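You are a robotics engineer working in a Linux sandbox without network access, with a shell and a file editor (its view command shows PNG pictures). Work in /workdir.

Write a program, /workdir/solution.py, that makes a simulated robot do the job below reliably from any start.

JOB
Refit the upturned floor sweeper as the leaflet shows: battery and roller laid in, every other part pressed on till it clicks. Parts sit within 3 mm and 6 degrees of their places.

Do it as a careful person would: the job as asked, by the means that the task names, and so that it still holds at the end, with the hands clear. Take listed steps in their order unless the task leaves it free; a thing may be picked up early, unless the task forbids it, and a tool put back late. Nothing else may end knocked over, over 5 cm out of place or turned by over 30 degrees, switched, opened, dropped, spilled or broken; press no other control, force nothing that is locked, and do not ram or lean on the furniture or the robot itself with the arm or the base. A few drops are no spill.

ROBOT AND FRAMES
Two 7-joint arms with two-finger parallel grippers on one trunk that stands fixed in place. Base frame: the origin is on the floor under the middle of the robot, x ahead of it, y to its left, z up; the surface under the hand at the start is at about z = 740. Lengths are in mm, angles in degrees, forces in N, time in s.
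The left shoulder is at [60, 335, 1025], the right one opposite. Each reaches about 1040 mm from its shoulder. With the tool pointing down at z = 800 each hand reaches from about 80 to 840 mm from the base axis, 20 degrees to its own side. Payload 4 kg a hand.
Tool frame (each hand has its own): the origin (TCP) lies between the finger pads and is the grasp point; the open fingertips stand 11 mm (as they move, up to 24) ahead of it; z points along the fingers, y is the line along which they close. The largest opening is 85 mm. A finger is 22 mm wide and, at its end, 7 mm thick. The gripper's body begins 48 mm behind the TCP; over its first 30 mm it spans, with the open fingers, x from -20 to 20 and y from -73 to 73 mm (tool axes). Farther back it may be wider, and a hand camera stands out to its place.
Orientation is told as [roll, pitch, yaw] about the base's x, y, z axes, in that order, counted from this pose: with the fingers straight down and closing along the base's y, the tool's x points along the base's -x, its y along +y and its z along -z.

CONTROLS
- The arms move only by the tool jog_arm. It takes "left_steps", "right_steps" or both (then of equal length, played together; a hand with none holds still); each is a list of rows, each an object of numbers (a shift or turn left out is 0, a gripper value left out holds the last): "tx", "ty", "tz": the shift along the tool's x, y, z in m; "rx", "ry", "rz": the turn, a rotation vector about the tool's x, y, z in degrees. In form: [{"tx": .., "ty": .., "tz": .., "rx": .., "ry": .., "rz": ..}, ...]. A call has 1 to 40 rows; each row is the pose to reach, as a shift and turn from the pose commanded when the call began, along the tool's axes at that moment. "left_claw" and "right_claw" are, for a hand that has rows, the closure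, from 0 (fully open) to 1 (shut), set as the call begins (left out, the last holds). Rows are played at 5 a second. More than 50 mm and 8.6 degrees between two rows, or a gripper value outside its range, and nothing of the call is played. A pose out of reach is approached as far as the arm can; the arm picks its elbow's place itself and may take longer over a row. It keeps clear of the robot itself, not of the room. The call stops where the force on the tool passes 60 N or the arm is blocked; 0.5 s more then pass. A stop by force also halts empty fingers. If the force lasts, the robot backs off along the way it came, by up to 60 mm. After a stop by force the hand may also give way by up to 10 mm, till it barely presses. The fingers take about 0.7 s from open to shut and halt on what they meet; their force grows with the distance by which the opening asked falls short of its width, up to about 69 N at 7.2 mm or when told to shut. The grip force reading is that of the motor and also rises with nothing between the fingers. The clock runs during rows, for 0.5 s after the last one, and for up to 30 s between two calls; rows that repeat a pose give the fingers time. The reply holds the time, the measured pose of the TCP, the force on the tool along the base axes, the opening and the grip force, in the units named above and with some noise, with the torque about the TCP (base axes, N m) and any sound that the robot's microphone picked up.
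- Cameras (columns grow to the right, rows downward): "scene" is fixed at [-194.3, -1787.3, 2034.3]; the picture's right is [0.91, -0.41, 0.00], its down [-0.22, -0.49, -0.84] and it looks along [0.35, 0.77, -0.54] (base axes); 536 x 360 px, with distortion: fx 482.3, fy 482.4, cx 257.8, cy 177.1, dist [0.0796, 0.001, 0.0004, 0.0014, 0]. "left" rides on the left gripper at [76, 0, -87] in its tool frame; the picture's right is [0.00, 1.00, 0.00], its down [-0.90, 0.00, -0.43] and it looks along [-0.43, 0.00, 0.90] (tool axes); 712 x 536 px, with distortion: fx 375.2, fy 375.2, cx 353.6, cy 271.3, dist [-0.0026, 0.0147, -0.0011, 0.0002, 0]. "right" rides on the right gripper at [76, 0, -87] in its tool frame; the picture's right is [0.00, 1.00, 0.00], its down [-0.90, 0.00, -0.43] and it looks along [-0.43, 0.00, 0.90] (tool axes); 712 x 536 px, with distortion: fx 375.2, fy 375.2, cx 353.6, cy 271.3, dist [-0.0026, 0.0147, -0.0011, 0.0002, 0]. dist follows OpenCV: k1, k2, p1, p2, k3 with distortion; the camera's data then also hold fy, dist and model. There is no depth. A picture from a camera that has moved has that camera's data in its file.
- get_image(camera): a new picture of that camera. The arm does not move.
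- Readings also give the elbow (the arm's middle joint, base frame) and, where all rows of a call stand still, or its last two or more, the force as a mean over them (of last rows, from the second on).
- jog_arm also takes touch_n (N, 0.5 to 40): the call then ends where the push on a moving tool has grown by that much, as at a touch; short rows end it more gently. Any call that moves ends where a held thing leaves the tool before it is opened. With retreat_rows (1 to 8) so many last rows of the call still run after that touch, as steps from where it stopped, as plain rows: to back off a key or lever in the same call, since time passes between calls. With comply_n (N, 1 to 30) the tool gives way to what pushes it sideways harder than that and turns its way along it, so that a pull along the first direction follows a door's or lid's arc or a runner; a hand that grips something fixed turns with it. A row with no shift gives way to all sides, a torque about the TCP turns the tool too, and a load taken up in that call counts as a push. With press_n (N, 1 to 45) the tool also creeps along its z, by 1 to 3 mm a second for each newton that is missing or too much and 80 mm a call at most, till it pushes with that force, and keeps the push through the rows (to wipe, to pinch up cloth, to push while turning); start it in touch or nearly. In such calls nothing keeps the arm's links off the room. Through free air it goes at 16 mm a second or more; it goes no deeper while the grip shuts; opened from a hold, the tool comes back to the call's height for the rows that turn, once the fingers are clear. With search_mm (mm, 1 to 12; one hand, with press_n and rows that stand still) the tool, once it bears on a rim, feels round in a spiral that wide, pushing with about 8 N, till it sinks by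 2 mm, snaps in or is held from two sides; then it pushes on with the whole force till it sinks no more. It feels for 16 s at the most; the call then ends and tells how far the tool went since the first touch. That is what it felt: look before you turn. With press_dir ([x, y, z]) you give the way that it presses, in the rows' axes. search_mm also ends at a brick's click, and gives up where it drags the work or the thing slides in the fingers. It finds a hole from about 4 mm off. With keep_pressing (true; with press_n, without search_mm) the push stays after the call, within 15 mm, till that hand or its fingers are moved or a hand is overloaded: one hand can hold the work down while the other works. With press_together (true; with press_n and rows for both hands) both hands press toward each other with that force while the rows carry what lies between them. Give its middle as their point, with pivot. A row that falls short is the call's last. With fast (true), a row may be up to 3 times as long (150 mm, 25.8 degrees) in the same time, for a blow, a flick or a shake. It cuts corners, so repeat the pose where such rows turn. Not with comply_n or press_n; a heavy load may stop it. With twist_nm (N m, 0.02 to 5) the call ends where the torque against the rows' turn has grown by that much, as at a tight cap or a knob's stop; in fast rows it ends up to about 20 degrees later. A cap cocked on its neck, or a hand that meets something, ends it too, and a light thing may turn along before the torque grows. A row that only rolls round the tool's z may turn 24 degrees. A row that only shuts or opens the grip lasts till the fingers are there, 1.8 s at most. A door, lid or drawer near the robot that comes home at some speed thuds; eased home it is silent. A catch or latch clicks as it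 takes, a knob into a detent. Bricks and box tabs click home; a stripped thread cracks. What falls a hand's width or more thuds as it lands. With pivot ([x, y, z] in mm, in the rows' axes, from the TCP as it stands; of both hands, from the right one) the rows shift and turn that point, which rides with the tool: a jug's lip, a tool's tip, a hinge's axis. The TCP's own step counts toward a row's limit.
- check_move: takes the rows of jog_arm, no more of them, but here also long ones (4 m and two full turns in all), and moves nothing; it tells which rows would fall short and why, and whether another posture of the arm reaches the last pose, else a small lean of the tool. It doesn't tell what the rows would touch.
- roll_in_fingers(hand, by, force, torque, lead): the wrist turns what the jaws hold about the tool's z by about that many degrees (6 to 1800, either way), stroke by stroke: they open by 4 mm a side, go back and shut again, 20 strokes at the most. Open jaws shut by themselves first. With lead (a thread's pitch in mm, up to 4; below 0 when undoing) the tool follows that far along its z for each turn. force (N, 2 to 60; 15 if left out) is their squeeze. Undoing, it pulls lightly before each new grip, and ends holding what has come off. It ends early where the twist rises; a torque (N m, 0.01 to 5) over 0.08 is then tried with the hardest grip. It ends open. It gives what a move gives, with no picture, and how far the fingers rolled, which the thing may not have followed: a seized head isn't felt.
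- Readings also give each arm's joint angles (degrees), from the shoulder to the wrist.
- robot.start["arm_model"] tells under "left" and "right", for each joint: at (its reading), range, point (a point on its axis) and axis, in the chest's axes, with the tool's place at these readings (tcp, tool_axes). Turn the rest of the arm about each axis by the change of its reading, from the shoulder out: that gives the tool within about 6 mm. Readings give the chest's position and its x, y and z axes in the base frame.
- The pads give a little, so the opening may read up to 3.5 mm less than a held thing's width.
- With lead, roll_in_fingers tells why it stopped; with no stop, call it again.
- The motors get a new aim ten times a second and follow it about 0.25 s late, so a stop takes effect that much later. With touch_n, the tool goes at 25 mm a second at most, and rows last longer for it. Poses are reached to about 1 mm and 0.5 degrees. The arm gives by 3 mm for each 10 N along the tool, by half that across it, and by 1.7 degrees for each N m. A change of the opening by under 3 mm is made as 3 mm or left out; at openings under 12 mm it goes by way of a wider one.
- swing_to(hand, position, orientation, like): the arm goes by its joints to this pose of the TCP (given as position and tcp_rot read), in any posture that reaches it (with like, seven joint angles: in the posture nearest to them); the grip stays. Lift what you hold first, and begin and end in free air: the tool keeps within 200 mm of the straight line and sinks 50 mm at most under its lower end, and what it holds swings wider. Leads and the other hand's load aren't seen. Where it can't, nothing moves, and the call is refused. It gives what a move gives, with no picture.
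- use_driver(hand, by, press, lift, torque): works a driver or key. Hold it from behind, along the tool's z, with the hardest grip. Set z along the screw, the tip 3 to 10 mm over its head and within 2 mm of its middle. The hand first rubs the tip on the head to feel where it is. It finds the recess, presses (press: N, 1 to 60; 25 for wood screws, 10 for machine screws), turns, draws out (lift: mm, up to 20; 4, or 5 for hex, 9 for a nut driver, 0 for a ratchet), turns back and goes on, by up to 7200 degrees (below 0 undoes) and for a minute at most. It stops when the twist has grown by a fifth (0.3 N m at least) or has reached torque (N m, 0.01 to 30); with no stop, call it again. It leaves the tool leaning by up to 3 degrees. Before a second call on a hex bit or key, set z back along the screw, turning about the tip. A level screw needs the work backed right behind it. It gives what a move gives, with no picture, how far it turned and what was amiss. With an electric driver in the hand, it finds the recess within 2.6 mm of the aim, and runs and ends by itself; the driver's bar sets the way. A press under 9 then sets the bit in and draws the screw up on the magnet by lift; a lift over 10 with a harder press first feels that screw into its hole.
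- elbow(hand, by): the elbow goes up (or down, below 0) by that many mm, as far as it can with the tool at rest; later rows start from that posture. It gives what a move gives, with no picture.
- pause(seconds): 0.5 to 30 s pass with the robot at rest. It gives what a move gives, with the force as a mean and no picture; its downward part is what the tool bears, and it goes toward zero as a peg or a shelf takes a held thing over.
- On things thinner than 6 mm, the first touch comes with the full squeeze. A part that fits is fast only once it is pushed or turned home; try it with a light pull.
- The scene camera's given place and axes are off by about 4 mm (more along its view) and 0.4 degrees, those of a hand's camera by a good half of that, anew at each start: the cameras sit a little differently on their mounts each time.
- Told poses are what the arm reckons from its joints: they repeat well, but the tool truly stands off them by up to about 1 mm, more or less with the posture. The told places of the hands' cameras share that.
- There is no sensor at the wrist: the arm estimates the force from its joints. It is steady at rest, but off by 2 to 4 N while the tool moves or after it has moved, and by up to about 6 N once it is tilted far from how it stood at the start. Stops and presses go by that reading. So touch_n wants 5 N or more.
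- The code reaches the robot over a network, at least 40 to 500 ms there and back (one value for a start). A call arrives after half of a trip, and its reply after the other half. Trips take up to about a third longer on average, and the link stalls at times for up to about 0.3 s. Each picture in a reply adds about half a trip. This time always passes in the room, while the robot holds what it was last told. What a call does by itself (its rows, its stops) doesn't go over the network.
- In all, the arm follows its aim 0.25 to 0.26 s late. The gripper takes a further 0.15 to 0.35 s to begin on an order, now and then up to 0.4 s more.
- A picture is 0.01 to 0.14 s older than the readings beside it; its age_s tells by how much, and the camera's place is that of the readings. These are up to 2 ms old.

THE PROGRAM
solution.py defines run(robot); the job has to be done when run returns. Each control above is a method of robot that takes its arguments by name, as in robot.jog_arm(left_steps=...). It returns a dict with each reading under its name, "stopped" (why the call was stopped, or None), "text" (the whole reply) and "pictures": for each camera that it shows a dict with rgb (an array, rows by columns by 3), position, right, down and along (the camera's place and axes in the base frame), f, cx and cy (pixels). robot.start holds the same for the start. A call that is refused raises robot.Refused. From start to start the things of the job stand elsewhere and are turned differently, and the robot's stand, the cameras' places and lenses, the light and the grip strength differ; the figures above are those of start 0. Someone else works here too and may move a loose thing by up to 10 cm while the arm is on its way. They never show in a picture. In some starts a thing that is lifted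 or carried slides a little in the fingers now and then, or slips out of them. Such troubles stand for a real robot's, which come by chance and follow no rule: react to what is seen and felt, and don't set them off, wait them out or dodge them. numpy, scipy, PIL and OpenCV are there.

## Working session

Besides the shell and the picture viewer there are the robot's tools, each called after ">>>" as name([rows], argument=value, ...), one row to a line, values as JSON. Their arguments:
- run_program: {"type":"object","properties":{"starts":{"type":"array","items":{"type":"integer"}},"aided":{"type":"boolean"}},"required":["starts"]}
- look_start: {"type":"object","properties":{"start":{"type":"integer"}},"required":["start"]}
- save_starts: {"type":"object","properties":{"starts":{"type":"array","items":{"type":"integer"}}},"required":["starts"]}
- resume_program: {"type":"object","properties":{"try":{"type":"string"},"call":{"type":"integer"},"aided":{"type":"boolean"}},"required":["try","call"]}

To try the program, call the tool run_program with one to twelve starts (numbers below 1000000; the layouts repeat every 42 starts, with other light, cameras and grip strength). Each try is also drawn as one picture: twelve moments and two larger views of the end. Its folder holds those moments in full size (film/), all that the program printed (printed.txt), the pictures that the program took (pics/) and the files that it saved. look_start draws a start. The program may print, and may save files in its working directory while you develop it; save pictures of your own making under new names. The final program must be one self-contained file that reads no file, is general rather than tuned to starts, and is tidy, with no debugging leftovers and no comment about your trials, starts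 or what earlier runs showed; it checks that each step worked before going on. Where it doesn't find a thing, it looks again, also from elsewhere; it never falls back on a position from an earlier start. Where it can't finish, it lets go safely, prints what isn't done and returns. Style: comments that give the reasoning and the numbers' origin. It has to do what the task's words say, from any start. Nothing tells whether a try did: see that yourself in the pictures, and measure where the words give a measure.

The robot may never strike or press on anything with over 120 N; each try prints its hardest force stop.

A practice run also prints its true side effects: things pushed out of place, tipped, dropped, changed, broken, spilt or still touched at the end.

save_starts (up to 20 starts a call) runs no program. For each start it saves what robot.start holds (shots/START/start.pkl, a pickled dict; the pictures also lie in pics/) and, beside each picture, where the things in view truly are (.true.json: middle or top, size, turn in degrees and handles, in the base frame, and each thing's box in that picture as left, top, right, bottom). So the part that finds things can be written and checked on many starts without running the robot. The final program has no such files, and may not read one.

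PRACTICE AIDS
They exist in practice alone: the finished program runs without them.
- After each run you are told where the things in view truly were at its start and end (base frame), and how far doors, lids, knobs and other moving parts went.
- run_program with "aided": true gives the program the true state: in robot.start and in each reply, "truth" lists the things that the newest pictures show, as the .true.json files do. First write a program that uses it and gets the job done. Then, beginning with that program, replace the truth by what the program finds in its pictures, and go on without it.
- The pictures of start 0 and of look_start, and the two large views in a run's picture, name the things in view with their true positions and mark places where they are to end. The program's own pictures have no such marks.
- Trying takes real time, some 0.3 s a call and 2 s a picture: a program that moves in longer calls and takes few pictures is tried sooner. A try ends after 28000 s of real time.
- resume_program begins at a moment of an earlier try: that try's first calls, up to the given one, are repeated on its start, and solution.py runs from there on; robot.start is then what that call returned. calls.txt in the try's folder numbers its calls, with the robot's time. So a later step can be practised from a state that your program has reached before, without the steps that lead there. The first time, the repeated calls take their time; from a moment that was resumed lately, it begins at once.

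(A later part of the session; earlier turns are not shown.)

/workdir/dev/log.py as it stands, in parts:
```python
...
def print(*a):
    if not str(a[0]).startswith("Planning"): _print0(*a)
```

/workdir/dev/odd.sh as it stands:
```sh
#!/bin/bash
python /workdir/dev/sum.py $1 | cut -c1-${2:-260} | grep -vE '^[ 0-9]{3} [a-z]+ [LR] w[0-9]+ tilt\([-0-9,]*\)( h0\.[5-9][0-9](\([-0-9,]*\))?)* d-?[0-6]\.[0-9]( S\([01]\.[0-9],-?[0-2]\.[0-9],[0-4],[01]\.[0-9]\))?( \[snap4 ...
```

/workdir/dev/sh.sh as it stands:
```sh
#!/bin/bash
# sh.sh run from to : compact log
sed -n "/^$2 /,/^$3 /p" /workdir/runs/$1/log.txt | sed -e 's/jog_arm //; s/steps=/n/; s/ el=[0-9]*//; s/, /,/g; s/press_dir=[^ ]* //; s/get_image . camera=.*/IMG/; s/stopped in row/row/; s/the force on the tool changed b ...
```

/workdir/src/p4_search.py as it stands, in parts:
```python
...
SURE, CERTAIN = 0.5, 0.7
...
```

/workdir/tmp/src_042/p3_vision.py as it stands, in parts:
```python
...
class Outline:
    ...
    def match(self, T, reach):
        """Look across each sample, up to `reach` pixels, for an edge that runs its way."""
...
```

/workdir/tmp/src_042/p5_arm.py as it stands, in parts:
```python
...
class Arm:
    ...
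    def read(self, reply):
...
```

>>> run_program(starts=[296,297,307,309,312,315,317,318,319,327,329,330], aided=true)

```text
start 296: the program ran to its end; ended at 878 s after 348 calls; force stops 0; side effects: none; picture: runs/047_start296/film.png
truly, at the start (base frame, mm): floor sweeper middle [584.0, -14.0, 775.0], turned -93.0 degrees; battery pack middle [683.0, 225.0, 776.0], turned -90.0 degrees; brush roller middle [488.0, 480.0, 757.0], turned 174.0 degrees; battery cover middle [694.0, -280.0, 761.0], turned -93.0 degrees; roller guard middle [547.0, -374.0, 759.0], turned -3.0 degrees; drive unit middle [439.0, 261.0, 779.0], turned 139.0 degrees; side brush middle [591.0, 225.0, 759.0], turned -90.0 degrees; drive unit middle [487.0, -268.0, 788.0], turned -3.0 degrees; side brush middle [603.0, -275.0, 759.0], turned -93.0 degrees; ball castor middle [796.0, 326.0, 757.0], turned 74.0 degrees; roller board middle [580.0, 260.0, 749.0], turned -90.0 degrees; guard board middle [590.0, -314.0, 749.0], turned -93.0 degrees
truly, at the end (base frame, mm): floor sweeper middle [585.0, -14.0, 775.0], turned -94.0 degrees; brush roller middle [572.0, -13.0, 802.0], turned -94.0 degrees; battery cover middle [645.0, -18.0, 814.0], turned -94.0 degrees; roller guard middle [571.0, -14.0, 812.0], turned 86.0 degrees; drive unit middle [593.0, 98.0, 806.0], turned 86.0 degrees; side brush middle [690.0, 69.0, 812.0], turned -93.0 degrees; drive unit middle [578.0, -127.0, 806.0], turned -94.0 degrees; side brush middle [678.0, -111.0, 812.0], turned -94.0 degrees; ball castor middle [706.0, -22.0, 815.0], turned -90.0 degrees; guard board middle [590.0, -314.0, 749.0], turned -93.0 degrees; roller board middle [580.0, 260.0, 749.0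], turned -90.0 degrees

start 297: the program ran to its end; ended at 723 s after 310 calls; force stops 0; side effects: none; picture: runs/047_start297/film.png
truly, at the start (base frame, mm): floor sweeper middle [572.0, -23.0, 775.0], turned -92.0 degrees; battery pack middle [616.0, 217.0, 776.0], turned -92.0 degrees; brush roller middle [487.0, 361.0, 774.0], turned -103.0 degrees; battery cover middle [644.0, -267.0, 761.0], turned -84.0 degrees; roller guard middle [514.0, -383.0, 759.0], turned 6.0 degrees; drive unit middle [399.0, 223.0, 779.0], turned 80.0 degrees; side brush middle [524.0, 220.0, 759.0], turned -92.0 degrees; drive unit middle [431.0, -279.0, 779.0], turned -88.0 degrees; side brush middle [554.0, -277.0, 759.0], turned -84.0 degrees; ball castor middle [681.0, 421.0, 757.0], turned -107.0 degrees; guard board middle [547.0, -317.0, 749.0], turned -84.0 degrees; roller board middle [514.0, 255.0, 749.0], turned -92.0 degrees; sweeper leaflet middle [843.0, -23.0, 873.0], turned -89.0 degrees
truly, at the end (base frame, mm): floor sweeper middle [573.0, -23.0, 775.0], turned -92.0 degrees; brush roller middle [559.0, -23.0, 802.0], turned -92.0 degrees; battery cover middle [633.0, -25.0, 814.0], turned -92.0 degrees; roller guard middle [559.0, -23.0, 812.0], turned 88.0 degrees; drive unit middle [577.0, 90.0, 806.0], turned -92.0 degrees; side brush middle [675.0, 63.0, 812.0], turned -92.0 degrees; drive unit middle [569.0, -136.0, 806.0], turned -92.0 degrees; side brush middle [669.0, -116.0, 812.0], turned -90.0 degrees; ball castor middle [694.0, -27.0, 815.0], turned 91.0 degrees; guard board middle [547.0, -317.0, 749.0], turned -84.0 degrees; roller board middle [514.0, 255.0, 749.0], turned -92.0 degrees

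start 307: the program ran to its end; ended at 847 s after 333 calls; force stops 0; side effects: none; picture: runs/047_start307/film.png
truly, at the start (base frame, mm): floor sweeper middle [535.0, -15.0, 775.0], turned -90.0 degrees; battery pack middle [621.0, 228.0, 776.0], turned -91.0 degrees; brush roller middle [363.0, 466.0, 757.0], turned -142.0 degrees; battery cover middle [627.0, -275.0, 761.0], turned -86.0 degrees; roller guard middle [492.0, -386.0, 759.0], turned 4.0 degrees; drive unit middle [374.0, 258.0, 779.0], turned 147.0 degrees; side brush middle [529.0, 230.0, 759.0], turned -91.0 degrees; drive unit middle [643.0, -387.0, 779.0], turned -59.0 degrees; side brush middle [536.0, -281.0, 759.0], turned -86.0 degrees; ball castor middle [586.0, 423.0, 757.0], turned 101.0 degrees; guard board middle [528.0, -321.0, 749.0], turned -86.0 degrees; roller board middle [519.0, 265.0, 749.0], turned -91.0 degrees
truly, at the end (base frame, mm): floor sweeper middle [535.0, -15.0, 775.0], turned -90.0 degrees; brush roller middle [521.0, -16.0, 802.0], turned -90.0 degrees; battery cover middle [595.0, -15.0, 814.0], turned -90.0 degrees; roller guard middle [521.0, -15.0, 812.0], turned 90.0 degrees; drive unit middle [535.0, 98.0, 806.0], turned -90.0 degrees; side brush middle [634.0, 75.0, 812.0], turned -90.0 degrees; drive unit middle [535.0, -128.0, 806.0], turned 90.0 degrees; side brush middle [634.0, -105.0, 812.0], turned -89.0 degrees; ball castor middle [656.0, -15.0, 815.0], turned 26.0 degrees; guard board middle [528.0, -321.0, 749.0], turned -86.0 degrees; roller board middle [519.0, 265.0, 749.0], turned -91.0 degrees

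start 309: the program ran to its end; ended at 796 s after 311 calls; force stops 0; side effects: none; picture: runs/047_start309/film.png
truly, at the start (base frame, mm): floor sweeper middle [508.0, 10.0, 775.0], turned -90.0 degrees; battery pack middle [633.0, 275.0, 776.0], turned -90.0 degrees; brush roller middle [466.0, 417.0, 773.0], turned 113.0 degrees; battery cover middle [625.0, -229.0, 761.0], turned -88.0 degrees; roller guard middle [550.0, -378.0, 758.0], turned 160.0 degrees; drive unit middle [423.0, 291.0, 779.0], turned -95.0 degrees; side brush middle [541.0, 275.0, 759.0], turned -90.0 degrees; drive unit middle [419.0, -242.0, 779.0], turned 80.0 degrees; side brush middle [534.0, -233.0, 759.0], turned -88.0 degrees; ball castor middle [714.0, 415.0, 757.0], turned -77.0 degrees; guard board middle [525.0, -273.0, 749.0], turned -88.0 degrees; roller board middle [530.0, 310.0, 749.0], turned -90.0 degrees; sweeper leaflet middle [815.0, -1.0, 873.0], turned -84.0 degrees
truly, at the end (base frame, mm): floor sweeper middle [509.0, 11.0, 775.0], turned -90.0 degrees; brush roller middle [495.0, 10.0, 802.0], turned -90.0 degrees; battery cover middle [569.0, 11.0, 814.0], turned -90.0 degrees; roller guard middle [495.0, 11.0, 812.0], turned -90.0 degrees; drive unit middle [508.0, 124.0, 806.0], turned 90.0 degrees; side brush middle [607.0, 101.0, 812.0], turned -90.0 degrees; drive unit middle [509.0, -102.0, 806.0], turned 90.0 degrees; side brush middle [607.0, -79.0, 812.0], turned -90.0 degrees; ball castor middle [630.0, 11.0, 815.0], turned -15.0 degrees; roller board middle [530.0, 310.0, 749.0], turned -90.0 degrees; guard board middle [525.0, -273.0, 749.0], turned -88.0 degrees

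start 312: the program ran to its end; ended at 846 s after 344 calls; force stops 0; side effects: none; picture: runs/047_start312/film.png
truly, at the start (base frame, mm): floor sweeper middle [615.0, -85.0, 775.0], turned -90.0 degrees; battery pack middle [683.0, 175.0, 776.0], turned -90.0 degrees; brush roller middle [481.0, 270.0, 775.0], turned -116.0 degrees; battery cover middle [692.0, -335.0, 761.0], turned -88.0 degrees; roller guard middle [553.0, -442.0, 759.0], turned 2.0 degrees; drive unit middle [462.0, 121.0, 779.0], turned -90.0 degrees; side brush middle [591.0, 175.0, 759.0], turned -90.0 degrees; drive unit middle [462.0, -331.0, 779.0], turned -138.0 degrees; side brush middle [601.0, -338.0, 759.0], turned -88.0 degrees; ball castor middle [797.0, 268.0, 757.0], turned 119.0 degrees; guard board middle [591.0, -378.0, 749.0], turned -88.0 degrees; roller board middle [580.0, 210.0, 749.0], turned -90.0 degrees
truly, at the end (base frame, mm): floor sweeper middle [616.0, -85.0, 775.0], turned -90.0 degrees; brush roller middle [603.0, -86.0, 802.0], turned -90.0 degrees; battery cover middle [676.0, -86.0, 814.0], turned 90.0 degrees; roller guard middle [602.0, -85.0, 812.0], turned 90.0 degrees; drive unit middle [617.0, 28.0, 806.0], turned 90.0 degrees; side brush middle [715.0, 4.0, 812.0], turned -90.0 degrees; drive unit middle [616.0, -198.0, 806.0], turned -90.0 degrees; side brush middle [715.0, -176.0, 812.0], turned -91.0 degrees; ball castor middle [737.0, -86.0, 815.0], turned 116.0 degrees; guard board middle [591.0, -378.0, 749.0], turned -88.0 degrees

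start 315: the program ran to its end; ended at 713 s after 314 calls; force stops 0; side effects: none; picture: runs/047_start315/film.png
truly, at the start (base frame, mm): floor sweeper middle [585.0, -39.0, 775.0], turned -84.0 degrees; battery pack middle [677.0, 216.0, 776.0], turned -88.0 degrees; brush roller middle [525.0, 307.0, 775.0], turned 2.0 degrees; battery cover middle [744.0, -278.0, 749.0], turned 90.0 degrees; roller guard middle [536.0, -391.0, 759.0], turned 2.0 degrees; drive unit middle [438.0, 191.0, 779.0], turned -118.0 degrees; side brush middle [585.0, 212.0, 759.0], turned -88.0 degrees; drive unit middle [438.0, -304.0, 779.0], turned 122.0 degrees; side brush middle [582.0, -287.0, 759.0], turned -88.0 degrees; ball castor middle [744.0, 413.0, 757.0], turned -7.0 degrees; roller board middle [572.0, 247.0, 749.0], turned -88.0 degrees; guard board middle [573.0, -327.0, 749.0], turned -88.0 degrees
truly, at the end (base frame, mm): floor sweeper middle [587.0, -40.0, 775.0], turned -84.0 degrees; brush roller middle [573.0, -41.0, 802.0], turned -84.0 degrees; battery cover middle [647.0, -34.0, 814.0], turned 96.0 degrees; roller guard middle [573.0, -41.0, 812.0], turned 96.0 degrees; drive unit middle [576.0, 73.0, 806.0], turned -84.0 degrees; side brush middle [676.0, 60.0, 812.0], turned -84.0 degrees; drive unit middle [599.0, -152.0, 806.0], turned 95.0 degrees; side brush middle [694.0, -119.0, 812.0], turned -84.0 degrees; ball castor middle [708.0, -28.0, 815.0], turned -62.0 degrees; guard board middle [573.0, -327.0, 749.0], turned -88.0 degrees; roller board middle [572.0, 247.0, 749.0], turned -88.0 degrees
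truly, parts that move: pizza box right front ear turns from 90 (shut) to 0 (open) degrees: -0 at the start, -0 to -0 on the way, -0 at the end

start 317: the program ran to its end; ended at 679 s after 302 calls; force stops 0; side effects: none; picture: runs/047_start317/film.png
truly, at the start (base frame, mm): floor sweeper middle [509.0, 79.0, 775.0], turned -91.0 degrees; battery pack middle [617.0, 316.0, 776.0], turned -90.0 degrees; brush roller middle [532.0, 440.0, 775.0], turned -43.0 degrees; battery cover middle [628.0, -175.0, 761.0], turned -87.0 degrees; roller guard middle [541.0, -326.0, 757.0], turned -18.0 degrees; drive unit middle [401.0, 303.0, 779.0], turned -21.0 degrees; side brush middle [525.0, 316.0, 759.0], turned -90.0 degrees; drive unit middle [421.0, -184.0, 788.0], turned 3.0 degrees; side brush middle [537.0, -179.0, 759.0], turned -87.0 degrees; ball castor middle [672.0, 525.0, 757.0], turned 110.0 degrees; guard board middle [528.0, -219.0, 749.0], turned -87.0 degrees; roller board middle [514.0, 351.0, 749.0], turned -90.0 degrees
truly, at the end (base frame, mm): floor sweeper middle [509.0, 80.0, 775.0], turned -91.0 degrees; brush roller middle [495.0, 80.0, 802.0], turned -91.0 degrees; battery cover middle [569.0, 79.0, 814.0], turned -91.0 degrees; roller guard middle [495.0, 80.0, 812.0], turned 89.0 degrees; drive unit middle [511.0, 193.0, 806.0], turned -91.0 degrees; side brush middle [609.0, 168.0, 812.0], turned -92.0 degrees; drive unit middle [507.0, -33.0, 806.0], turned -91.0 degrees; side brush middle [606.0, -12.0, 812.0], turned -91.0 degrees; ball castor middle [630.0, 78.0, 815.0], turned -151.0 degrees; roller board middle [514.0, 351.0, 749.0], turned -90.0 degrees; guard board middle [528.0, -219.0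, 749.0], turned -87.0 degrees
truly, parts that move: pizza box right front ear turns from 90 (shut) to 0 (open) degrees: -0 at the start, -0 to -0 on the way, -0 at the end

start 318: the program ran to its end; ended at 738 s after 299 calls; force stops 0; side effects: none; picture: runs/047_start318/film.png
truly, at the start (base frame, mm): floor sweeper middle [579.0, 15.0, 775.0], turned -91.0 degrees; battery pack middle [665.0, 272.0, 776.0], turned -87.0 degrees; brush roller middle [512.0, 361.0, 775.0], turned 3.0 degrees; battery cover middle [687.0, -215.0, 761.0], turned -89.0 degrees; roller guard middle [546.0, -318.0, 759.0], turned 1.0 degrees; drive unit middle [423.0, 265.0, 779.0], turned 163.0 degrees; side brush middle [573.0, 267.0, 759.0], turned -87.0 degrees; drive unit middle [480.0, -217.0, 788.0], turned 1.0 degrees; side brush middle [595.0, -216.0, 759.0], turned -89.0 degrees; ball castor middle [667.0, 480.0, 757.0], turned 137.0 degrees; guard board middle [585.0, -256.0, 749.0], turned -89.0 degrees; roller board middle [560.0, 301.0, 749.0], turned -87.0 degrees
truly, at the end (base frame, mm): floor sweeper middle [580.0, 16.0, 775.0], turned -91.0 degrees; brush roller middle [566.0, 16.0, 802.0], turned -91.0 degrees; battery cover middle [640.0, 15.0, 814.0], turned -91.0 degrees; roller guard middle [566.0, 16.0, 812.0], turned 89.0 degrees; drive unit middle [582.0, 129.0, 806.0], turned 89.0 degrees; side brush middle [680.0, 104.0, 812.0], turned -91.0 degrees; drive unit middle [578.0, -97.0, 806.0], turned -91.0 degrees; side brush middle [677.0, -76.0, 812.0], turned -91.0 degrees; ball castor middle [701.0, 14.0, 815.0], turned 167.0 degrees; roller board middle [560.0, 301.0, 749.0], turned -87.0 degrees; guard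 board middle [585.0, -256.0, 749.0], turned -89.0 degrees

start 319: the program ran to its end; ended at 732 s after 313 calls; force stops 0; side effects: none; picture: runs/047_start319/film.png
truly, at the start (base frame, mm): floor sweeper middle [535.0, -30.0, 775.0], turned -90.0 degrees; battery pack middle [633.0, 225.0, 776.0], turned -90.0 degrees; brush roller middle [476.0, 375.0, 772.0], turned -90.0 degrees; battery cover middle [627.0, -272.0, 761.0], turned -89.0 degrees; roller guard middle [486.0, -376.0, 759.0], turned 1.0 degrees; drive unit middle [397.0, 177.0, 779.0], turned -148.0 degrees; side brush middle [541.0, 225.0, 759.0], turned -90.0 degrees; drive unit middle [432.0, -293.0, 779.0], turned 104.0 degrees; side brush middle [535.0, -274.0, 759.0], turned -89.0 degrees; ball castor middle [597.0, 433.0, 757.0], turned 126.0 degrees; roller board middle [530.0, 260.0, 749.0], turned -90.0 degrees; guard board middle [525.0, -314.0, 749.0], turned -89.0 degrees; sweeper leaflet middle [842.0, 18.0, 873.0], turned -81.0 degrees
truly, at the end (base frame, mm): floor sweeper middle [538.0, -30.0, 775.0], turned -91.0 degrees; brush roller middle [525.0, -30.0, 802.0], turned -91.0 degrees; battery cover middle [598.0, -31.0, 814.0], turned -91.0 degrees; roller guard middle [524.0, -30.0, 812.0], turned 89.0 degrees; drive unit middle [540.0, 83.0, 806.0], turned -91.0 degrees; side brush middle [638.0, 58.0, 812.0], turned -91.0 degrees; drive unit middle [537.0, -143.0, 806.0], turned 89.0 degrees; side brush middle [636.0, -122.0, 812.0], turned -91.0 degrees; ball castor middle [659.0, -32.0, 815.0], turned -165.0 degrees; guard board middle [525.0, -314.0, 749.0], turned -89.0 degrees; roller board middle [530.0, 260.0, 749.0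], turned -90.0 degrees

start 327: the program ran to its end; ended at 775 s after 317 calls; force stops 0; side effects: none; picture: runs/047_start327/film.png
truly, at the start (base frame, mm): floor sweeper middle [578.0, 28.0, 775.0], turned -88.0 degrees; battery pack middle [672.0, 266.0, 776.0], turned -90.0 degrees; brush roller middle [452.0, 390.0, 775.0], turned 46.0 degrees; battery cover middle [690.0, -235.0, 761.0], turned -87.0 degrees; roller guard middle [554.0, -344.0, 759.0], turned 3.0 degrees; drive unit middle [443.0, 244.0, 779.0], turned 140.0 degrees; side brush middle [579.0, 265.0, 759.0], turned -90.0 degrees; drive unit middle [483.0, -246.0, 788.0], turned 3.0 degrees; side brush middle [598.0, -240.0, 759.0], turned -87.0 degrees; ball castor middle [789.0, 368.0, 757.0], turned 31.0 degrees; roller board middle [569.0, 300.0, 749.0], turned -90.0 degrees; guard board middle [590.0, -280.0, 749.0], turned -87.0 degrees
truly, at the end (base frame, mm): floor sweeper middle [581.0, 28.0, 775.0], turned -88.0 degrees; brush roller middle [566.0, 28.0, 802.0], turned -88.0 degrees; battery cover middle [641.0, 30.0, 814.0], turned -88.0 degrees; roller guard middle [567.0, 28.0, 812.0], turned 92.0 degrees; drive unit middle [577.0, 141.0, 806.0], turned 92.0 degrees; side brush middle [676.0, 122.0, 812.0], turned -88.0 degrees; drive unit middle [585.0, -85.0, 806.0], turned -88.0 degrees; side brush middle [683.0, -58.0, 812.0], turned -88.0 degrees; ball castor middle [702.0, 33.0, 815.0], turned -135.0 degrees; roller board middle [569.0, 300.0, 749.0], turned -90.0 degrees; guard board middle [590.0, -280.0, 749.0], turned -87.0 degrees
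truly, parts that move: pizza box right front ear turns from 90 (shut) to 0 (open) degrees: -0 at the start, -0 to -0 on the way, -0 at the end

start 329: the program ran to its end; ended at 701 s after 301 calls; force stops 0; side effects: none; picture: runs/047_start329/film.png
truly, at the start (base frame, mm): floor sweeper middle [512.0, 60.0, 775.0], turned -88.0 degrees; battery pack middle [633.0, 325.0, 776.0], turned -90.0 degrees; brush roller middle [465.0, 452.0, 775.0], turned -166.0 degrees; battery cover middle [625.0, -173.0, 761.0], turned -90.0 degrees; roller guard middle [482.0, -274.0, 759.0], turned 0.0 degrees; drive unit middle [396.0, 278.0, 779.0], turned -140.0 degrees; side brush middle [541.0, 325.0, 759.0], turned -90.0 degrees; drive unit middle [418.0, -172.0, 788.0], turned 0.0 degrees; side brush middle [534.0, -173.0, 759.0], turned -90.0 degrees; ball castor middle [745.0, 425.0, 757.0], turned -108.0 degrees; roller board middle [530.0, 360.0, 749.0], turned -90.0 degrees; guard board middle [523.0, -212.0, 749.0], turned -90.0 degrees; sweeper leaflet middle [822.0, 8.0, 873.0], turned -87.0 degrees
truly, at the end (base frame, mm): floor sweeper middle [512.0, 60.0, 775.0], turned -88.0 degrees; brush roller middle [498.0, 59.0, 802.0], turned -88.0 degrees; battery cover middle [572.0, 62.0, 814.0], turned -89.0 degrees; roller guard middle [498.0, 60.0, 812.0], turned 92.0 degrees; drive unit middle [509.0, 173.0, 806.0], turned 92.0 degrees; side brush middle [608.0, 153.0, 812.0], turned -88.0 degrees; drive unit middle [516.0, -53.0, 806.0], turned -88.0 degrees; side brush middle [614.0, -27.0, 812.0], turned -89.0 degrees; ball castor middle [633.0, 64.0, 815.0], turned 47.0 degrees; roller board middle [530.0, 360.0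, 749.0], turned -90.0 degrees; guard board middle [523.0, -212.0, 749.0], turned -90.0 degrees
truly, parts that move: pizza box right front ear turns from 90 (shut) to 0 (open) degrees: -0 at the start, -0 to -0 on the way, -0 at the end

start 330: the program ran to its end; ended at 751 s after 297 calls; force stops 0; side effects: none; picture: runs/047_start330/film.png
truly, at the start (base frame, mm): floor sweeper middle [611.0, -47.0, 775.0], turned -92.0 degrees; battery pack middle [683.0, 225.0, 776.0], turned -90.0 degrees; brush roller middle [463.0, 355.0, 775.0], turned -118.0 degrees; battery cover middle [682.0, -294.0, 761.0], turned -93.0 degrees; roller guard middle [534.0, -388.0, 759.0], turned -3.0 degrees; drive unit middle [441.0, 192.0, 779.0], turned -130.0 degrees; side brush middle [591.0, 225.0, 759.0], turned -90.0 degrees; drive unit middle [494.0, -289.0, 779.0], turned -8.0 degrees; side brush middle [590.0, -289.0, 759.0], turned -93.0 degrees; guard board middle [578.0, -328.0, 749.0], turned -93.0 degrees; roller board middle [580.0, 260.0, 749.0], turned -90.0 degrees
truly, at the end (base frame, mm): floor sweeper middle [618.0, -48.0, 775.0], turned -94.0 degrees; brush roller middle [605.0, -47.0, 802.0], turned -94.0 degrees; battery cover middle [678.0, -52.0, 814.0], turned -94.0 degrees; roller guard middle [605.0, -47.0, 812.0], turned 86.0 degrees; drive unit middle [626.0, 64.0, 806.0], turned -94.0 degrees; side brush middle [723.0, 35.0, 812.0], turned -95.0 degrees; drive unit middle [611.0, -161.0, 806.0], turned -94.0 degrees; side brush middle [711.0, -144.0, 812.0], turned -94.0 degrees; ball castor middle [739.0, -56.0, 815.0], turned 32.0 degrees; guard board middle [578.0, -328.0, 749.0], turned -93.0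 degrees; roller board middle [580.0, 260.0, 749.0], turned -90.0 degrees
```

```bash
cd /workdir && dev/odd.sh 047 200; python tmp/castor_stats.py | grep ^047
```

```text
== 047_start296 
 26 batte L w30 tilt(0,-1) !33:the fingers did not close on the battery as planned f(battery 0.83 )
115 rollegua R w57 tilt(0,0) STOP( the held thing left the tool; the commanded ) !123:the roller guard slipped out of the fingers f(roller guard 0.83 )
200 driveuni L w20 tilt(0,-60) h0.64 d30.2 h0.66 d0.6 S(1.1,1.2,0,0.0) [snap45] S(0.9,0.0,0,0.1)
246 ballcas L w34 tilt(-0,-30) h0.70 h0.70 d17.2 h0.71(-1,-0,4,3,0,1) h0.72 d0.5 S(0.4,1.2,1,0.0) [snap45] S(0.1,-0.0,0,0.0)
== 047_start297 
== 047_start307 
136 driveuni L w20 tilt(-0,-60) !138:the drive unit lies otherwise than planned
138 driveuni L w42 tilt(0,44) d16.6
226 ballcas L w34 tilt(-16,-31) !229:the ball castor is not where it was f(ball castor 0.66 )
== 047_start309 
== 047_start312 
 44 battecov R w11 tilt(-1,0) STOP( the held thing left the tool; the commanded ) !52:the battery cover slipped out of the fingers f(battery cover 0.66 )
 62 battecov R w11 tilt(0,-41) h0.68(-0,0,5,1,-2,0) h0.69 d2.2 S(0.3,3.1,3,0.3) [snap45] S(0.7,-0.0,0,0.0)
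140 driveuni R w61 tilt(-1,-30) d16.4
150 driveuni R w20 tilt(-0,-60) h0.41(-3,1,-1,0,-3,-0) !160:the drive unit does not sit in the fingers as thought d6.5 f(drive unit 0.72 )
== 047_start315 
220 ballcas L w34 tilt(0,-30) !222:the ball castor lies otherwise than planned
== 047_start317 
 26 batte L w30 tilt(0,0) STOP( the held thing left the tool; the commanded ) !33:the battery slipped out of the fingers f(battery 0.78 )
== 047_start318 
205 ballcas L w34 tilt(0,-30) !208:the ball castor is not where it was f(ball castor 0.75 )
== 047_start319 
170 driveuni L w61 tilt(-1,-30) !173:the drive unit is not where it was f(drive unit 0.76 )
== 047_start327 
160 driveuni L w20 tilt(-0,-60) h0.44(-2,1,-2,-0,-9,-1) h0.50(0,-0,3,-0,3,0) h0.47 h0.45 h0.48 d34.2 h0.45 h0.46(0,-1,-4,0,-6,1) h0.69(11,0,9,-0,1,-0) h0.70 d1.0 S(1.0,1.4,2,0.0) [snap45] S(0.9,0.0,0,
228 ballcas L w34 tilt(-0,-30) !230:the ball castor lies otherwise than planned
== 047_start329 
 f(None 0.73 ) f(None 0.71 ) f(None 0.79 ) f(roller guard 0.87 ) f(roller 0.81 ) f(side brush 0.80 ) f(side brush 0.81 ) f(battery 0.82 ) f(drive unit 0.79 ) f(drive unit 0.75 ) f(battery cover 0.70 )
204 ballcas L w34 tilt(-0,-30) !207:the ball castor is not where it was f(ball castor 0.76 )
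== 047_start330 
209 ballcas L w34 tilt(-0,-30) h0.72(-1,0,0,-0,-6,0) h0.74 d0.5 S(0.6,0.8,3,0.0) [snap45] STOP( the arm was blocked; the commanded pose is n) S(0.1,-0.0,0,0.0)
047_start296/ from 136 hand [ 2.  45.5] goal [650.  459.5 752. ] tilt  45 -> tilt  42 moved   2
047_start297/ from 135 hand [-10.4  45.2] goal [591.2 465.1 752. ] tilt  45 -> tilt  47 moved   6
047_start307/ from 136 hand [ -2.4 -31.1] goal [492.2 462.1 752. ] tilt  45 -> tilt  40 moved   2
047_start309/ from 139 hand [ 3.2 -4.1] goal [642.8 503.9 760.6] tilt 135 -> tilt 137 moved   0
047_start309/ from 135 hand [  0.1 -45.1] goal [641.  503.5 752. ] tilt  45 -> tilt  42 moved   2
047_start312/ from 136 hand [ 6.4 45.9] goal [678.2 411.1 752. ] tilt  45 -> tilt  49 moved   2
047_start315/ from 136 hand [ -5.3 -30.8] goal [639.2 453.1 752. ] tilt  45 -> tilt  37 moved   1
047_start317/ from 136 hand [ 7.2 45.9] goal [573.2 561.1 752. ] tilt  45 -> tilt  37 moved   2
047_start318/ from 136 hand [-4.2 46.2] goal [537.2 501.1 752. ] tilt  45 -> tilt  44 moved   7
047_start319/ from 136 hand [ -1.9 -31.3] goal [696.2 456.1 752. ] tilt  45 -> tilt  49 moved   3
047_start327/ from 136 hand [ -2.6 -30.8] goal [573.2 504.1 752. ] tilt  45 -> tilt  62 moved   4
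047_start329/ from 136 hand [-8.7 45.6] goal [597.2 564.1 752. ] tilt  45 -> tilt  44 moved   8
047_start330/ from 136 hand [ -1.3 -30.6] goal [579.2 462.1 752. ] tilt  45 -> tilt  37 moved   3
```

```bash
cd /workdir && cat dev/log.py; cat dev/tools.py; ls runs/047_start327 | head -30
```

```text
import warnings; warnings.filterwarnings("ignore", "Gimbal")

import pickle, time as _time
_LOG = []
def _fmt(a):
    if isinstance(a, np.ndarray) and a.shape == (4, 4):
        return f"<{np.round(a[:3,3],1).tolist()} {np.round(Rotation.from_matrix(a[:3,:3]).as_euler('xyz',degrees=True),1).tolist()}>"
    if isinstance(a, (np.ndarray, tuple)): return str(np.round(np.array(a, float), 1).tolist())
    if isinstance(a, (float, np.floating)): return f"{a:.2f}"
    return str(a)
def note(*a):
    if not _LOG: return
    _LOG[0].write("# " + " ".join(map(_fmt, a)) + "\n"); _LOG[0].flush()
_REC = []
def record(kind, views=None, **k):
    if not _LOG: return
    if views is not None: k.update(views=[dict(n=v.n, told=v.told, tool=v.tool, error=v.camera.error.copy(), white=v.camera.white.copy()) for v in views])
    _REC.append((kind, _LOG[1]._n, k)); pickle.dump(_REC, open("rec.pkl", "wb"))
class Logged:
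    def __init__(self, robot):
        self._r, self.start, self.Refused, self._n = robot, robot.start, robot.Refused, 0
        _LOG[:] = [open("log.txt", "w"), self]
        pickle.dump(robot.start, open("start.pkl", "wb"))
    def __getattr__(self, name):
        def call(**k):
            r = getattr(self._r, name)(**k); self._n += 1
            side = "left" if "left_steps" in k or k.get("camera") == "left" or k.get("hand") == "left" else "right"
            line = f"{self._n} {name} {side[0]} " + " ".join(f"{a}={len(v) if a.endswith('steps') else _fmt(tuple(v)) if isinstance(v, list) else _fmt(v)}" for a, v in k.items()).replace("left_", "").replace("right_", "")
            if side + "_position" in r:
                line += f" t={r['time']} p={r[side+'_position']} r={r[side+'_tcp_rot']} F={r[side+'_contact_force']} w={r[side+'_width']} j={[round(x) for x in r[side+'_joint angles']]}"
            extra = {a: v for a, v in r.items() if a not in self.start and a not in ("truth", "taken") and "allow a turn" not in a and "mean force" not in a}
            if r.get("stopped"): line += f" STOP {r['stopped']}"
            if extra: line += f" {extra}"
            if name == "check_move": line += r["text"]
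            if name == "get_image":
                pickle.dump((side, r["pictures"][side], r.get("truth")), open(f"v{self._n}.pkl", "wb"))
            if "search_mm" in k: line += " | " + " ".join(l for l in r["text"].splitlines() if not l.startswith(("left", "right_", "time", "chest", "right joints")))
            _LOG[0].write(line + "\n"); _LOG[0].flush()
            return r
        return call
_print0 = print
def print(*a):
    if not str(a[0]).startswith("Planning"): _print0(*a)
import glob,pickle,time,sys,json
for _f in sorted(glob.glob('/workdir/src/p*.py')): exec(compile(open(_f).read(),_f,'exec'))
np.set_printoptions(precision=2,suppress=True,linewidth=160)
def tool_of(d,h): return pose(d[h+'_position'],Rotation.from_euler('xyz',d[h+'_tcp_rot'],degrees=True).as_matrix())@DOWN
STARTS=(2,3,5,7,10,13,14,17,22,27,29,30)
def survey(s,keep=None):
    d=pickle.load(open(f'/workdir/runs/010_start{s}/survey.pkl','rb'))
    cams={h:Camera(p,t) for h,p,t,w,_ in d[:2]}
    V=[View(p,cams[h],w) for i,(h,p,t,w,_) in enumerate(d) if keep is None or i in keep]
    truth={(x['name'],tuple(x['centre'])):x for e in d for x in (e[4] or [])}
    return V,list(truth.values()),cams
def desc(T): return f"{T[:3,3]} rpy {Rotation.from_matrix(T[:3,:3]).as_euler('xyz',degrees=True)}"
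def overlay(model,T,v,blockers=(),size=420,gamma=.7,pad=1.1,match=True):
    c=v.pixels(apply(T,model.middle[None]))[0]; dist=np.linalg.norm(apply(T,model.middle)-v.frame[:3,3])
    r=model.radius*pad*v.focal[0]/dist+6; k=size/2/r
    A=np.array([[k,0,size/2-k*c[0]],[0,k,size/2-k*c[1]]])
    im=cv2.warpAffine((255*(v.rgb[...,::-1]/255)**gamma).astype(np.uint8),A,(size,size),flags=cv2.INTER_CUBIC)
    for o in outlines(model,T,[v],blockers):
        o.match(T,2.5); px=v.pixels(apply(T,o.points))*k+A[:,2]
        for p,s,g in zip(px,o.strength,o.gap):
            col=(0,255,0) if s>.4 and abs(g)<.7 else (0,220,255) if s>.4 and abs(g)<1.5 else (0,0,255)
            cv2.circle(im,tuple(int(x) for x in p*16),16,col,-1,cv2.LINE_AA,4)
    return im
def grid(ims,cols,out='/workdir/tmp/a.png'):
    ims=list(ims)
    while len(ims)%cols: ims.append(ims[0]*0)
    cv2.imwrite(out,np.vstack([np.hstack(ims[i:i+cols]) for i in range(0,len(ims),cols)]))
def note(*a): pass

class FakeRobot:
    pass
def runviews(run,upto=27):
    """Rebuild cameras and scene from a run's survey pictures."""
    import re,os
    s=int(run.split('start')[1])%42
    lines=open(f'/workdir/runs/{run}/log.txt').read().splitlines()
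    widths={};w={'l':85,'r':85};tools={};last={}
    for l in lines:
        m=re.match(r'(\d+) (\w+) (\w) ',l)
        if not m: continue
        k=re.search(r' p=(\[.*?\]) r=(\[.*?\]) .* w=([\d.]+)',l)
        if k: w[m[3]]=float(k[3]); last[m[3]]=pose(eval(k[1]),Rotation.from_euler('xyz',eval(k[2]),degrees=True).as_matrix())@DOWN
        if m[2]=='get_image': widths[int(m[1])]=w[m[3]]; tools[int(m[1])]=last.get(m[3])
    cams={};V={};truth={}
    st=pickle.load(open(f'/workdir/runs/{run}/start.pkl','rb')) if os.path.exists(f'/workdir/runs/{run}/start.pkl') else pickle.load(open(f'/workdir/shots/{s}/start.pkl','rb'))
    for h in('left','right'): cams[h]=Camera(st['pictures'][h],tool_of(st,h))
    for n in widths:
        side,p,tr=pickle.load(open(f'/workdir/runs/{run}/v{n}.pkl','rb'))
        V[n]=View(p,cams[side],widths[n]); truth[n]=tr
    sc=Scene(); sv=[View(st['pictures'][h],cams[h],85) for h in cams]+[v for n,v in V.items() if n<upto]
    sc.calibrate(sv)
    return V,sc,truth,sv
def record(*a,**k): pass
def recs(run): return pickle.load(open(f'/workdir/runs/{run}/rec.pkl','rb'))
def rpy(p,r): return pose(p,Rotation.from_euler('xyz',r,degrees=True).as_matrix())
def rviews(run,k):
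    """Views of a record, as they were in the run."""
    st=pickle.load(open(f'/workdir/runs/{run}/start.pkl','rb')); out=[]
    for i,d in enumerate(k['views']):
        side,p,tr=pickle.load(open(f'/workdir/runs/{run}/v{d["n"]}.pkl','rb'))
        cam=Camera(st['pictures'][side],tool_of(st,side)); cam.error=d['error']; cam.white=d['white']
        v=View(p,cam,k['width'] if i==0 else 85); v.move(d['told']@inv(v.told)); v.truth=tr; v.n=d['n']
        if i: v.hands.append((hand_solid(round(k['width'])),out[0].tool))
        out.append(v)
    return out
MODELS={p.name:p.model for p in PARTS}
TRUE={'battery':'battery pack','roller':'brush roller'}
def truth_of(v,name,T):
    c=[t for t in v.truth or [] if t['name']==TRUE.get(name,name)]
    return min(c,key=lambda t:np.linalg.norm(t['centre']-T[:3,3])) if c else None

def picviews(run):
    """Views of an unlogged run, from its pics folder."""
    import os
    s=int(run.split('start')[1]); st=pickle.load(open(f'/workdir/shots/{s}/start.pkl','rb'))
    cams={h:Camera(st['pictures'][h],tool_of(st,h)) for h in('left','right')}; V={}
    for f in sorted(glob.glob(f'/workdir/runs/{run}/pics/*.png')):
        n,side=os.path.basename(f)[:-4].split('_')
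        if side=='scene' or int(n)==0: continue
        p=json.load(open(f[:-4]+'.json')); p={k:(np.array(v) if isinstance(v,list) else v) for k,v in p.items()}; p['rgb']=cv2.imread(f)[...,::-1]
        V[int(n)]=View(p,cams[side],85)
    sv=[View(st['pictures'][h],cams[h],85) for h in cams]+list(V.values())[:12]
    sc=Scene(); sc.calibrate(sv); return V,sc,sv,st
calls.txt
film
film.png
log.txt
pics
printed.txt
rec.pkl
solution.py
start.pkl
v102.pkl
v103.pkl
v109.pkl
v11.pkl
v110.pkl
v113.pkl
v120.pkl
v122.pkl
v129.pkl
v13.pkl
v130.pkl
v137.pkl
v138.pkl
v142.pkl
v149.pkl
v152.pkl
v16.pkl
v163.pkl
v169.pkl
v170.pkl
v172.pkl
```

```bash
cd /workdir && dev/sh.sh 047_start327 148 205 170 | grep -v "IMG\|# sweeper"
```

```text
148 r n5 claw=0.00 p=[583.7,-84.2,914.1] r=[0.1,0.5,179.8] F=[0.7,-0.5,0.4] w=85.1 j=[16,44,-18,68,14,70,-35]
# refit drive unit 0.74 <[583.3,-83.3,775.4] [0.1,0.0,-87.7]> [0.9,0.1]
# state drive unit [0.9,0.0,0.0,0.1] True
# state drive unit [169.2,4.3,89.6,8.4] False
# route drive unit left 61.00 <[451.1,242.6,794.4] [-0.5,-30.2,167.4]> <[793.4,476.8,783.0] [90.0,0.0,-120.0]>
150 r n19 p=[381.1,-480.7,1079.0] r=[0.3,-0.2,-89.8] F=[-0.6,-0.1,1.9] w=85.1 j=[-55,8,-34,93,5,80,110]
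151 l n19 p=[468.6,237.2,840.5] r=[-0.3,-30.2,167.5] F=[-1.3,-0.7,-0.8] w=85.1 j=[-2,54,-28,76,18,86,-16]
# refit drive unit 0.76 <[435.4,214.4,778.9] [-104.7,-89.6,1.9]> [0.7,0.6]
153 l n5 claw=0.05 p=[466.2,238.3,818.9] r=[0.2,-30.0,167.3] F=[-1.2,0.3,-1.7] w=81.2 j=[-2,55,-28,77,18,83,-16]
154 l n7 touch_n=10 p=[451.1,243.0,793.8] r=[0.1,-30.8,166.8] F=[-2.2,-0.2,-0.7] w=81.2 j=[-2,56,-27,81,19,79,-16]
155 l n1 claw=1.00 p=[451.3,242.8,794.1] r=[0.1,-30.7,166.8] F=[-2.2,-0.1,-0.1] w=60.5 j=[-2,56,-27,81,19,79,-16]
156 l n26 p=[759.4,478.8,801.4] r=[0.2,59.8,-119.7] F=[-0.2,-0.4,-0.2] w=60.5 j=[23,67,28,79,63,36,-128]
157 l n6 touch_n=8 p=[759.6,479.0,790.6] r=[0.1,59.8,-119.8] F=[-2.6,-2.4,5.8] w=60.5 j=[23,68,28,78,63,36,-129]
# down [-0.1,0.0,-2.9]
158 l n1 claw=0.18 p=[759.6,479.1,790.6] r=[0.2,59.8,-119.7] F=[-1.2,-1.9,1.7] w=69.7 j=[23,68,28,78,63,35,-129]
159 l n3 p=[743.8,452.6,805.5] r=[0.2,59.8,-119.7] F=[-0.2,-1.2,2.4] w=69.7 j=[26,66,28,81,62,37,-130]
160 l n5 claw=0.00 p=[743.9,453.1,825.5] r=[0.3,59.8,-119.7] F=[-0.5,-0.4,1.4] w=85.1 j=[26,63,28,82,62,38,-128]
# state drive unit [399.8,6.9,90.1,32.2] False
# route drive unit left 20.00 <[736.5,509.6,793.3] [-0.4,-60.0,-29.5]> <[574.5,141.7,775.0] [0.0,0.0,-87.7]>
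161 l n40 p=[710.2,524.7,825.5] r=[-0.8,-60.1,-29.4] F=[-1.3,0.0,4.0] w=85.1 j=[-67,75,-56,86,-21,18,-79]
162 l n1 p=[710.2,524.7,825.6] r=[-0.8,-60.0,-29.4] F=[-0.9,0.3,3.6] w=85.1 j=[-67,75,-56,86,-21,18,-79]
# refit drive unit 0.59 <[794.3,476.1,782.8] [89.5,-0.1,-120.6]> [1.4,0.9]
164 l n5 claw=0.53 p=[715.5,522.2,809.5] r=[0.7,-59.5,-30.6] F=[-1.3,-2.7,3.6] w=40.0 j=[-66,76,-55,86,-20,17,-78]
165 l n7 touch_n=10 p=[738.2,509.8,794.9] r=[-0.6,-59.6,-30.4] F=[-1.1,-1.6,2.8] w=40.0 j=[-62,78,-54,82,-21,18,-78]
166 l n1 claw=1.00 p=[738.3,510.0,794.7] r=[-0.6,-59.7,-30.4] F=[-1.1,-1.5,2.8] w=17.9 j=[-62,78,-54,82,-20,18,-78]
167 l n40 p=[562.5,141.5,895.7] r=[0.2,30.4,-177.7] F=[-0.1,-0.7,-0.4] w=17.9 j=[21,28,-10,112,56,24,-81]
168 r n26 p=[597.4,-36.5,982.1] r=[-55.0,-0.4,169.9] F=[0.3,1.3,0.2] w=85.1 j=[-16,43,-35,92,-46,42,15]
# held 0.37 0.44 [-2.2,1.0,-2.4,-0.5,-8.6,-0.8]
# error [3.5,0.8,-16.9,1.3,-8.1,-0.4]
171 l n5 p=[558.0,140.5,876.7] r=[-1.2,38.6,-178.8] F=[-0.1,0.1,0.7] w=17.9 j=[42,30,12,121,97,16,-128]
# held 0.46 0.50 [0.5,-0.2,3.4,-0.1,3.1,0.3]
# error [-2.4,-0.8,1.9,-0.4,3.1,0.2]
174 l n2 p=[559.0,140.9,879.6] r=[-0.6,35.6,-178.2] F=[-1.9,-0.6,-0.1] w=17.9 j=[40,29,11,118,76,14,-106]
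# held 0.47 0.47 [1.1,0.1,1.4,0.1,2.5,-0.2]
# error [-2.5,0.2,1.3,0.2,2.7,-0.1]
177 l n2 p=[559.3,141.0,882.6] r=[-0.8,32.8,-178.3] F=[-0.6,-1.4,0.3] w=17.9 j=[32,28,2,115,63,19,-91]
# held 0.44 0.45 [-0.3,-0.3,-1.6,0.0,-2.4,0.4]
# error [1.6,-0.3,-1.8,-0.1,-2.5,0.1]
180 l n2 p=[557.6,140.7,879.7] r=[-0.5,35.1,-178.2] F=[-1.0,-1.5,0.4] w=17.9 j=[42,29,14,118,70,13,-100]
# held 0.45 0.48 [0.2,0.2,1.7,0.0,2.4,-0.4]
# error [-1.0,0.7,1.3,0.2,2.1,-0.1]
183 l n2 p=[559.4,140.7,881.8] r=[-0.7,33.2,-178.3] F=[-0.5,-0.1,-0.2] w=17.9 j=[36,28,7,116,62,16,-90]
# miss [-1.0,0.2,0.0]
184 l n2 p=[559.3,140.7,881.4] r=[-0.8,33.2,-178.3] F=[-0.4,-0.1,-0.1] w=17.9 j=[36,28,7,116,62,16,-90]
# miss [-0.9,0.0,0.0]
185 l n2 p=[558.3,140.4,881.0] r=[-0.8,33.2,-178.3] F=[0.1,-0.3,0.8] w=17.9 j=[36,28,7,116,63,16,-91]
# miss [0.1,0.3,0.0]
186 l n14 touch_n=8 p=[558.7,140.9,876.8] r=[-0.7,34.0,-178.3] F=[-1.3,-1.2,0.7] w=17.9 j=[39,29,11,117,66,14,-95] STOP row 5 (left hand): TOUCH
# down [-1.5,-0.1,-34.2]
187 l n1 p=[558.6,141.5,880.5] r=[-1.1,33.2,-178.4] F=[0.0,-0.3,-0.2] w=17.9 j=[36,28,7,116,63,16,-91]
188 l n1 p=[558.8,141.3,880.9] r=[-1.1,33.2,-178.4] F=[-0.2,-0.2,0.1] w=17.9 j=[36,28,7,116,63,16,-91]
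# held 0.43 0.45 [0.8,0.2,1.5,-0.1,2.5,-0.2]
# error [-1.0,-0.5,1.5,-0.1,2.9,-0.2]
191 l n2 p=[561.5,140.5,883.2] r=[-1.0,30.2,-178.8] F=[-1.5,-0.9,-0.1] w=17.9 j=[28,29,-2,112,54,21,-79]
# held 0.41 0.46 [0.4,-0.7,-3.6,0.3,-5.7,0.8]
# error [1.5,-0.1,-3.1,-0.6,-5.7,0.6]
194 l n3 p=[555.8,140.7,879.0] r=[-0.2,35.7,-178.0] F=[-0.3,-0.4,-0.1] w=17.9 j=[48,30,22,119,71,9,-102]
# held 0.45 0.69 [11.3,0.4,9.3,-0.3,1.3,-0.5]
# error [-14.1,0.0,0.7,0.6,1.0,0.0]
197 l n4 p=[543.0,140.6,879.9] r=[-0.5,34.9,-178.1] F=[0.3,-1.2,1.6] w=17.9 j=[48,28,20,120,69,11,-100]
# held 0.70 0.70 [-0.2,-0.2,-0.5,0.2,-1.0,0.2]
# error [0.1,-0.5,-0.1,0.1,-0.8,-0.1]
200 l n2 p=[542.4,139.3,880.2] r=[-0.9,35.6,-178.2] F=[-0.3,-1.5,0.1] w=17.9 j=[51,29,23,121,71,10,-103]
# miss [-1.1,0.7,-0.0]
201 l n2 p=[541.8,140.1,880.0] r=[-0.9,35.6,-178.2] F=[-0.7,-1.1,0.2] w=17.9 j=[51,29,23,121,71,10,-104]
# miss [-0.5,-0.1,-0.0]
202 l n15 touch_n=8 p=[542.0,140.4,841.3] r=[-0.9,35.8,-178.2] F=[0.6,-0.6,1.9] w=17.9 j=[68,42,51,123,69,-11,-108]
# down [-1.2,-0.4,-1.0]
203 l n1 claw=0.68 p=[541.5,140.5,839.6] r=[-0.9,35.6,-178.3] F=[-0.8,-0.1,2.2] w=27.2 j=[68,42,51,123,69,-11,-108]
204 l n3 p=[520.8,138.7,868.9] r=[-0.9,35.7,-178.3] F=[-0.5,0.7,1.7] w=27.2 j=[65,32,41,125,74,1,-111]
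205 l n5 claw=0.00 p=[521.5,138.6,888.9] r=[-1.0,35.7,-178.4] F=[0.1,-1.2,0.9] w=85.1 j=[54,26,25,123,71,11,-104]
```

```bash
cd /workdir && cat > tmp/heldstats.py <<'EOF'
exec(open('/workdir/dev/tools.py').read())
import collections
out=collections.defaultdict(list); low=[]
for f in sorted(glob.glob('runs/0[34]*/log.txt')):
    run=f.split('/')[1]
    if int(run[:3]) not in (31,32,34,39,46,47): continue
    name=None; n=0
    for l in open(f):
        if l[0].isdigit(): n=int(l.split()[0])
        if l.startswith('# route'): name=re.match(r'# route (.*) (left|right) ([\d.]+)',l).group(1,3); first=True
        if l.startswith('# held'):
            s=float(l.split()[3]); out[name[0],round(float(name[1]))].append(s)
            if s<0.54 and first: low.append((run,n,name,l.strip()))
            first=False
for k,v in sorted(out.items()): print(k,len(v),np.percentile(v,[0,5,25,50,100]))
for l in low: print(l)
print(SURE,CERTAIN)
EOF
OMP_NUM_THREADS=1 python tmp/heldstats.py
```

```text
('ball castor', 34) 121 [0.42 0.57 0.62 0.68 0.79]
('battery', 8) 2 [0.77 0.77 0.77 0.78 0.78]
('battery', 30) 72 [0.71 0.73 0.75 0.77 0.82]
('battery cover', 11) 78 [0.61 0.65 0.68 0.71 0.79]
('battery cover', 38) 3 [0.73 0.73 0.75 0.77 0.8 ]
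('drive unit', 20) 193 [0.32 0.45 0.64 0.67 0.76]
('roller', 33) 102 [0.54 0.59 0.62 0.64 0.69]
('roller guard', 57) 77 [0.75 0.76 0.78 0.79 0.82]
('side brush', 25) 185 [0.51 0.54 0.58 0.6  0.68]
('034_start157', 144, ('drive unit', '20.00'), '# held 0.36 0.48 [11.5, 1.1, 9.4, -1.0, 7.5, -0.7]')
('034_start157', 180, ('drive unit', '20.00'), '# held 0.25 0.32 [5.5, 1.6, 1.0, -1.2, 2.8, -0.9]')
('039_start222', 237, ('side brush', '25.40'), '# held 0.52 0.52 [1.1, 0.1, -0.8, 0.5, 1.3, -0.2]')
('039_start231', 245, ('ball castor', '34'), '# held 0.39 0.42 [4.0, -0.3, -3.1, 0.0, 5.6, 0.1]')
('046_start163', 160, ('drive unit', '20.00'), '# held 0.38 0.43 [-0.9, 0.3, -5.2, -0.7, -6.7, 0.2]')
('046_start163', 352, ('side brush', '25.40'), '# held 0.51 0.52 [-0.5, -0.2, -0.5, 1.0, -1.9, -0.2]')
('047_start312', 160, ('drive unit', '20.00'), '# held 0.37 0.41 [-3.3, 0.6, -1.2, 0.1, -2.9, -0.4]')
('047_start327', 170, ('drive unit', '20.00'), '# held 0.37 0.44 [-2.2, 1.0, -2.4, -0.5, -8.6, -0.8]')
0.5 0.7
```

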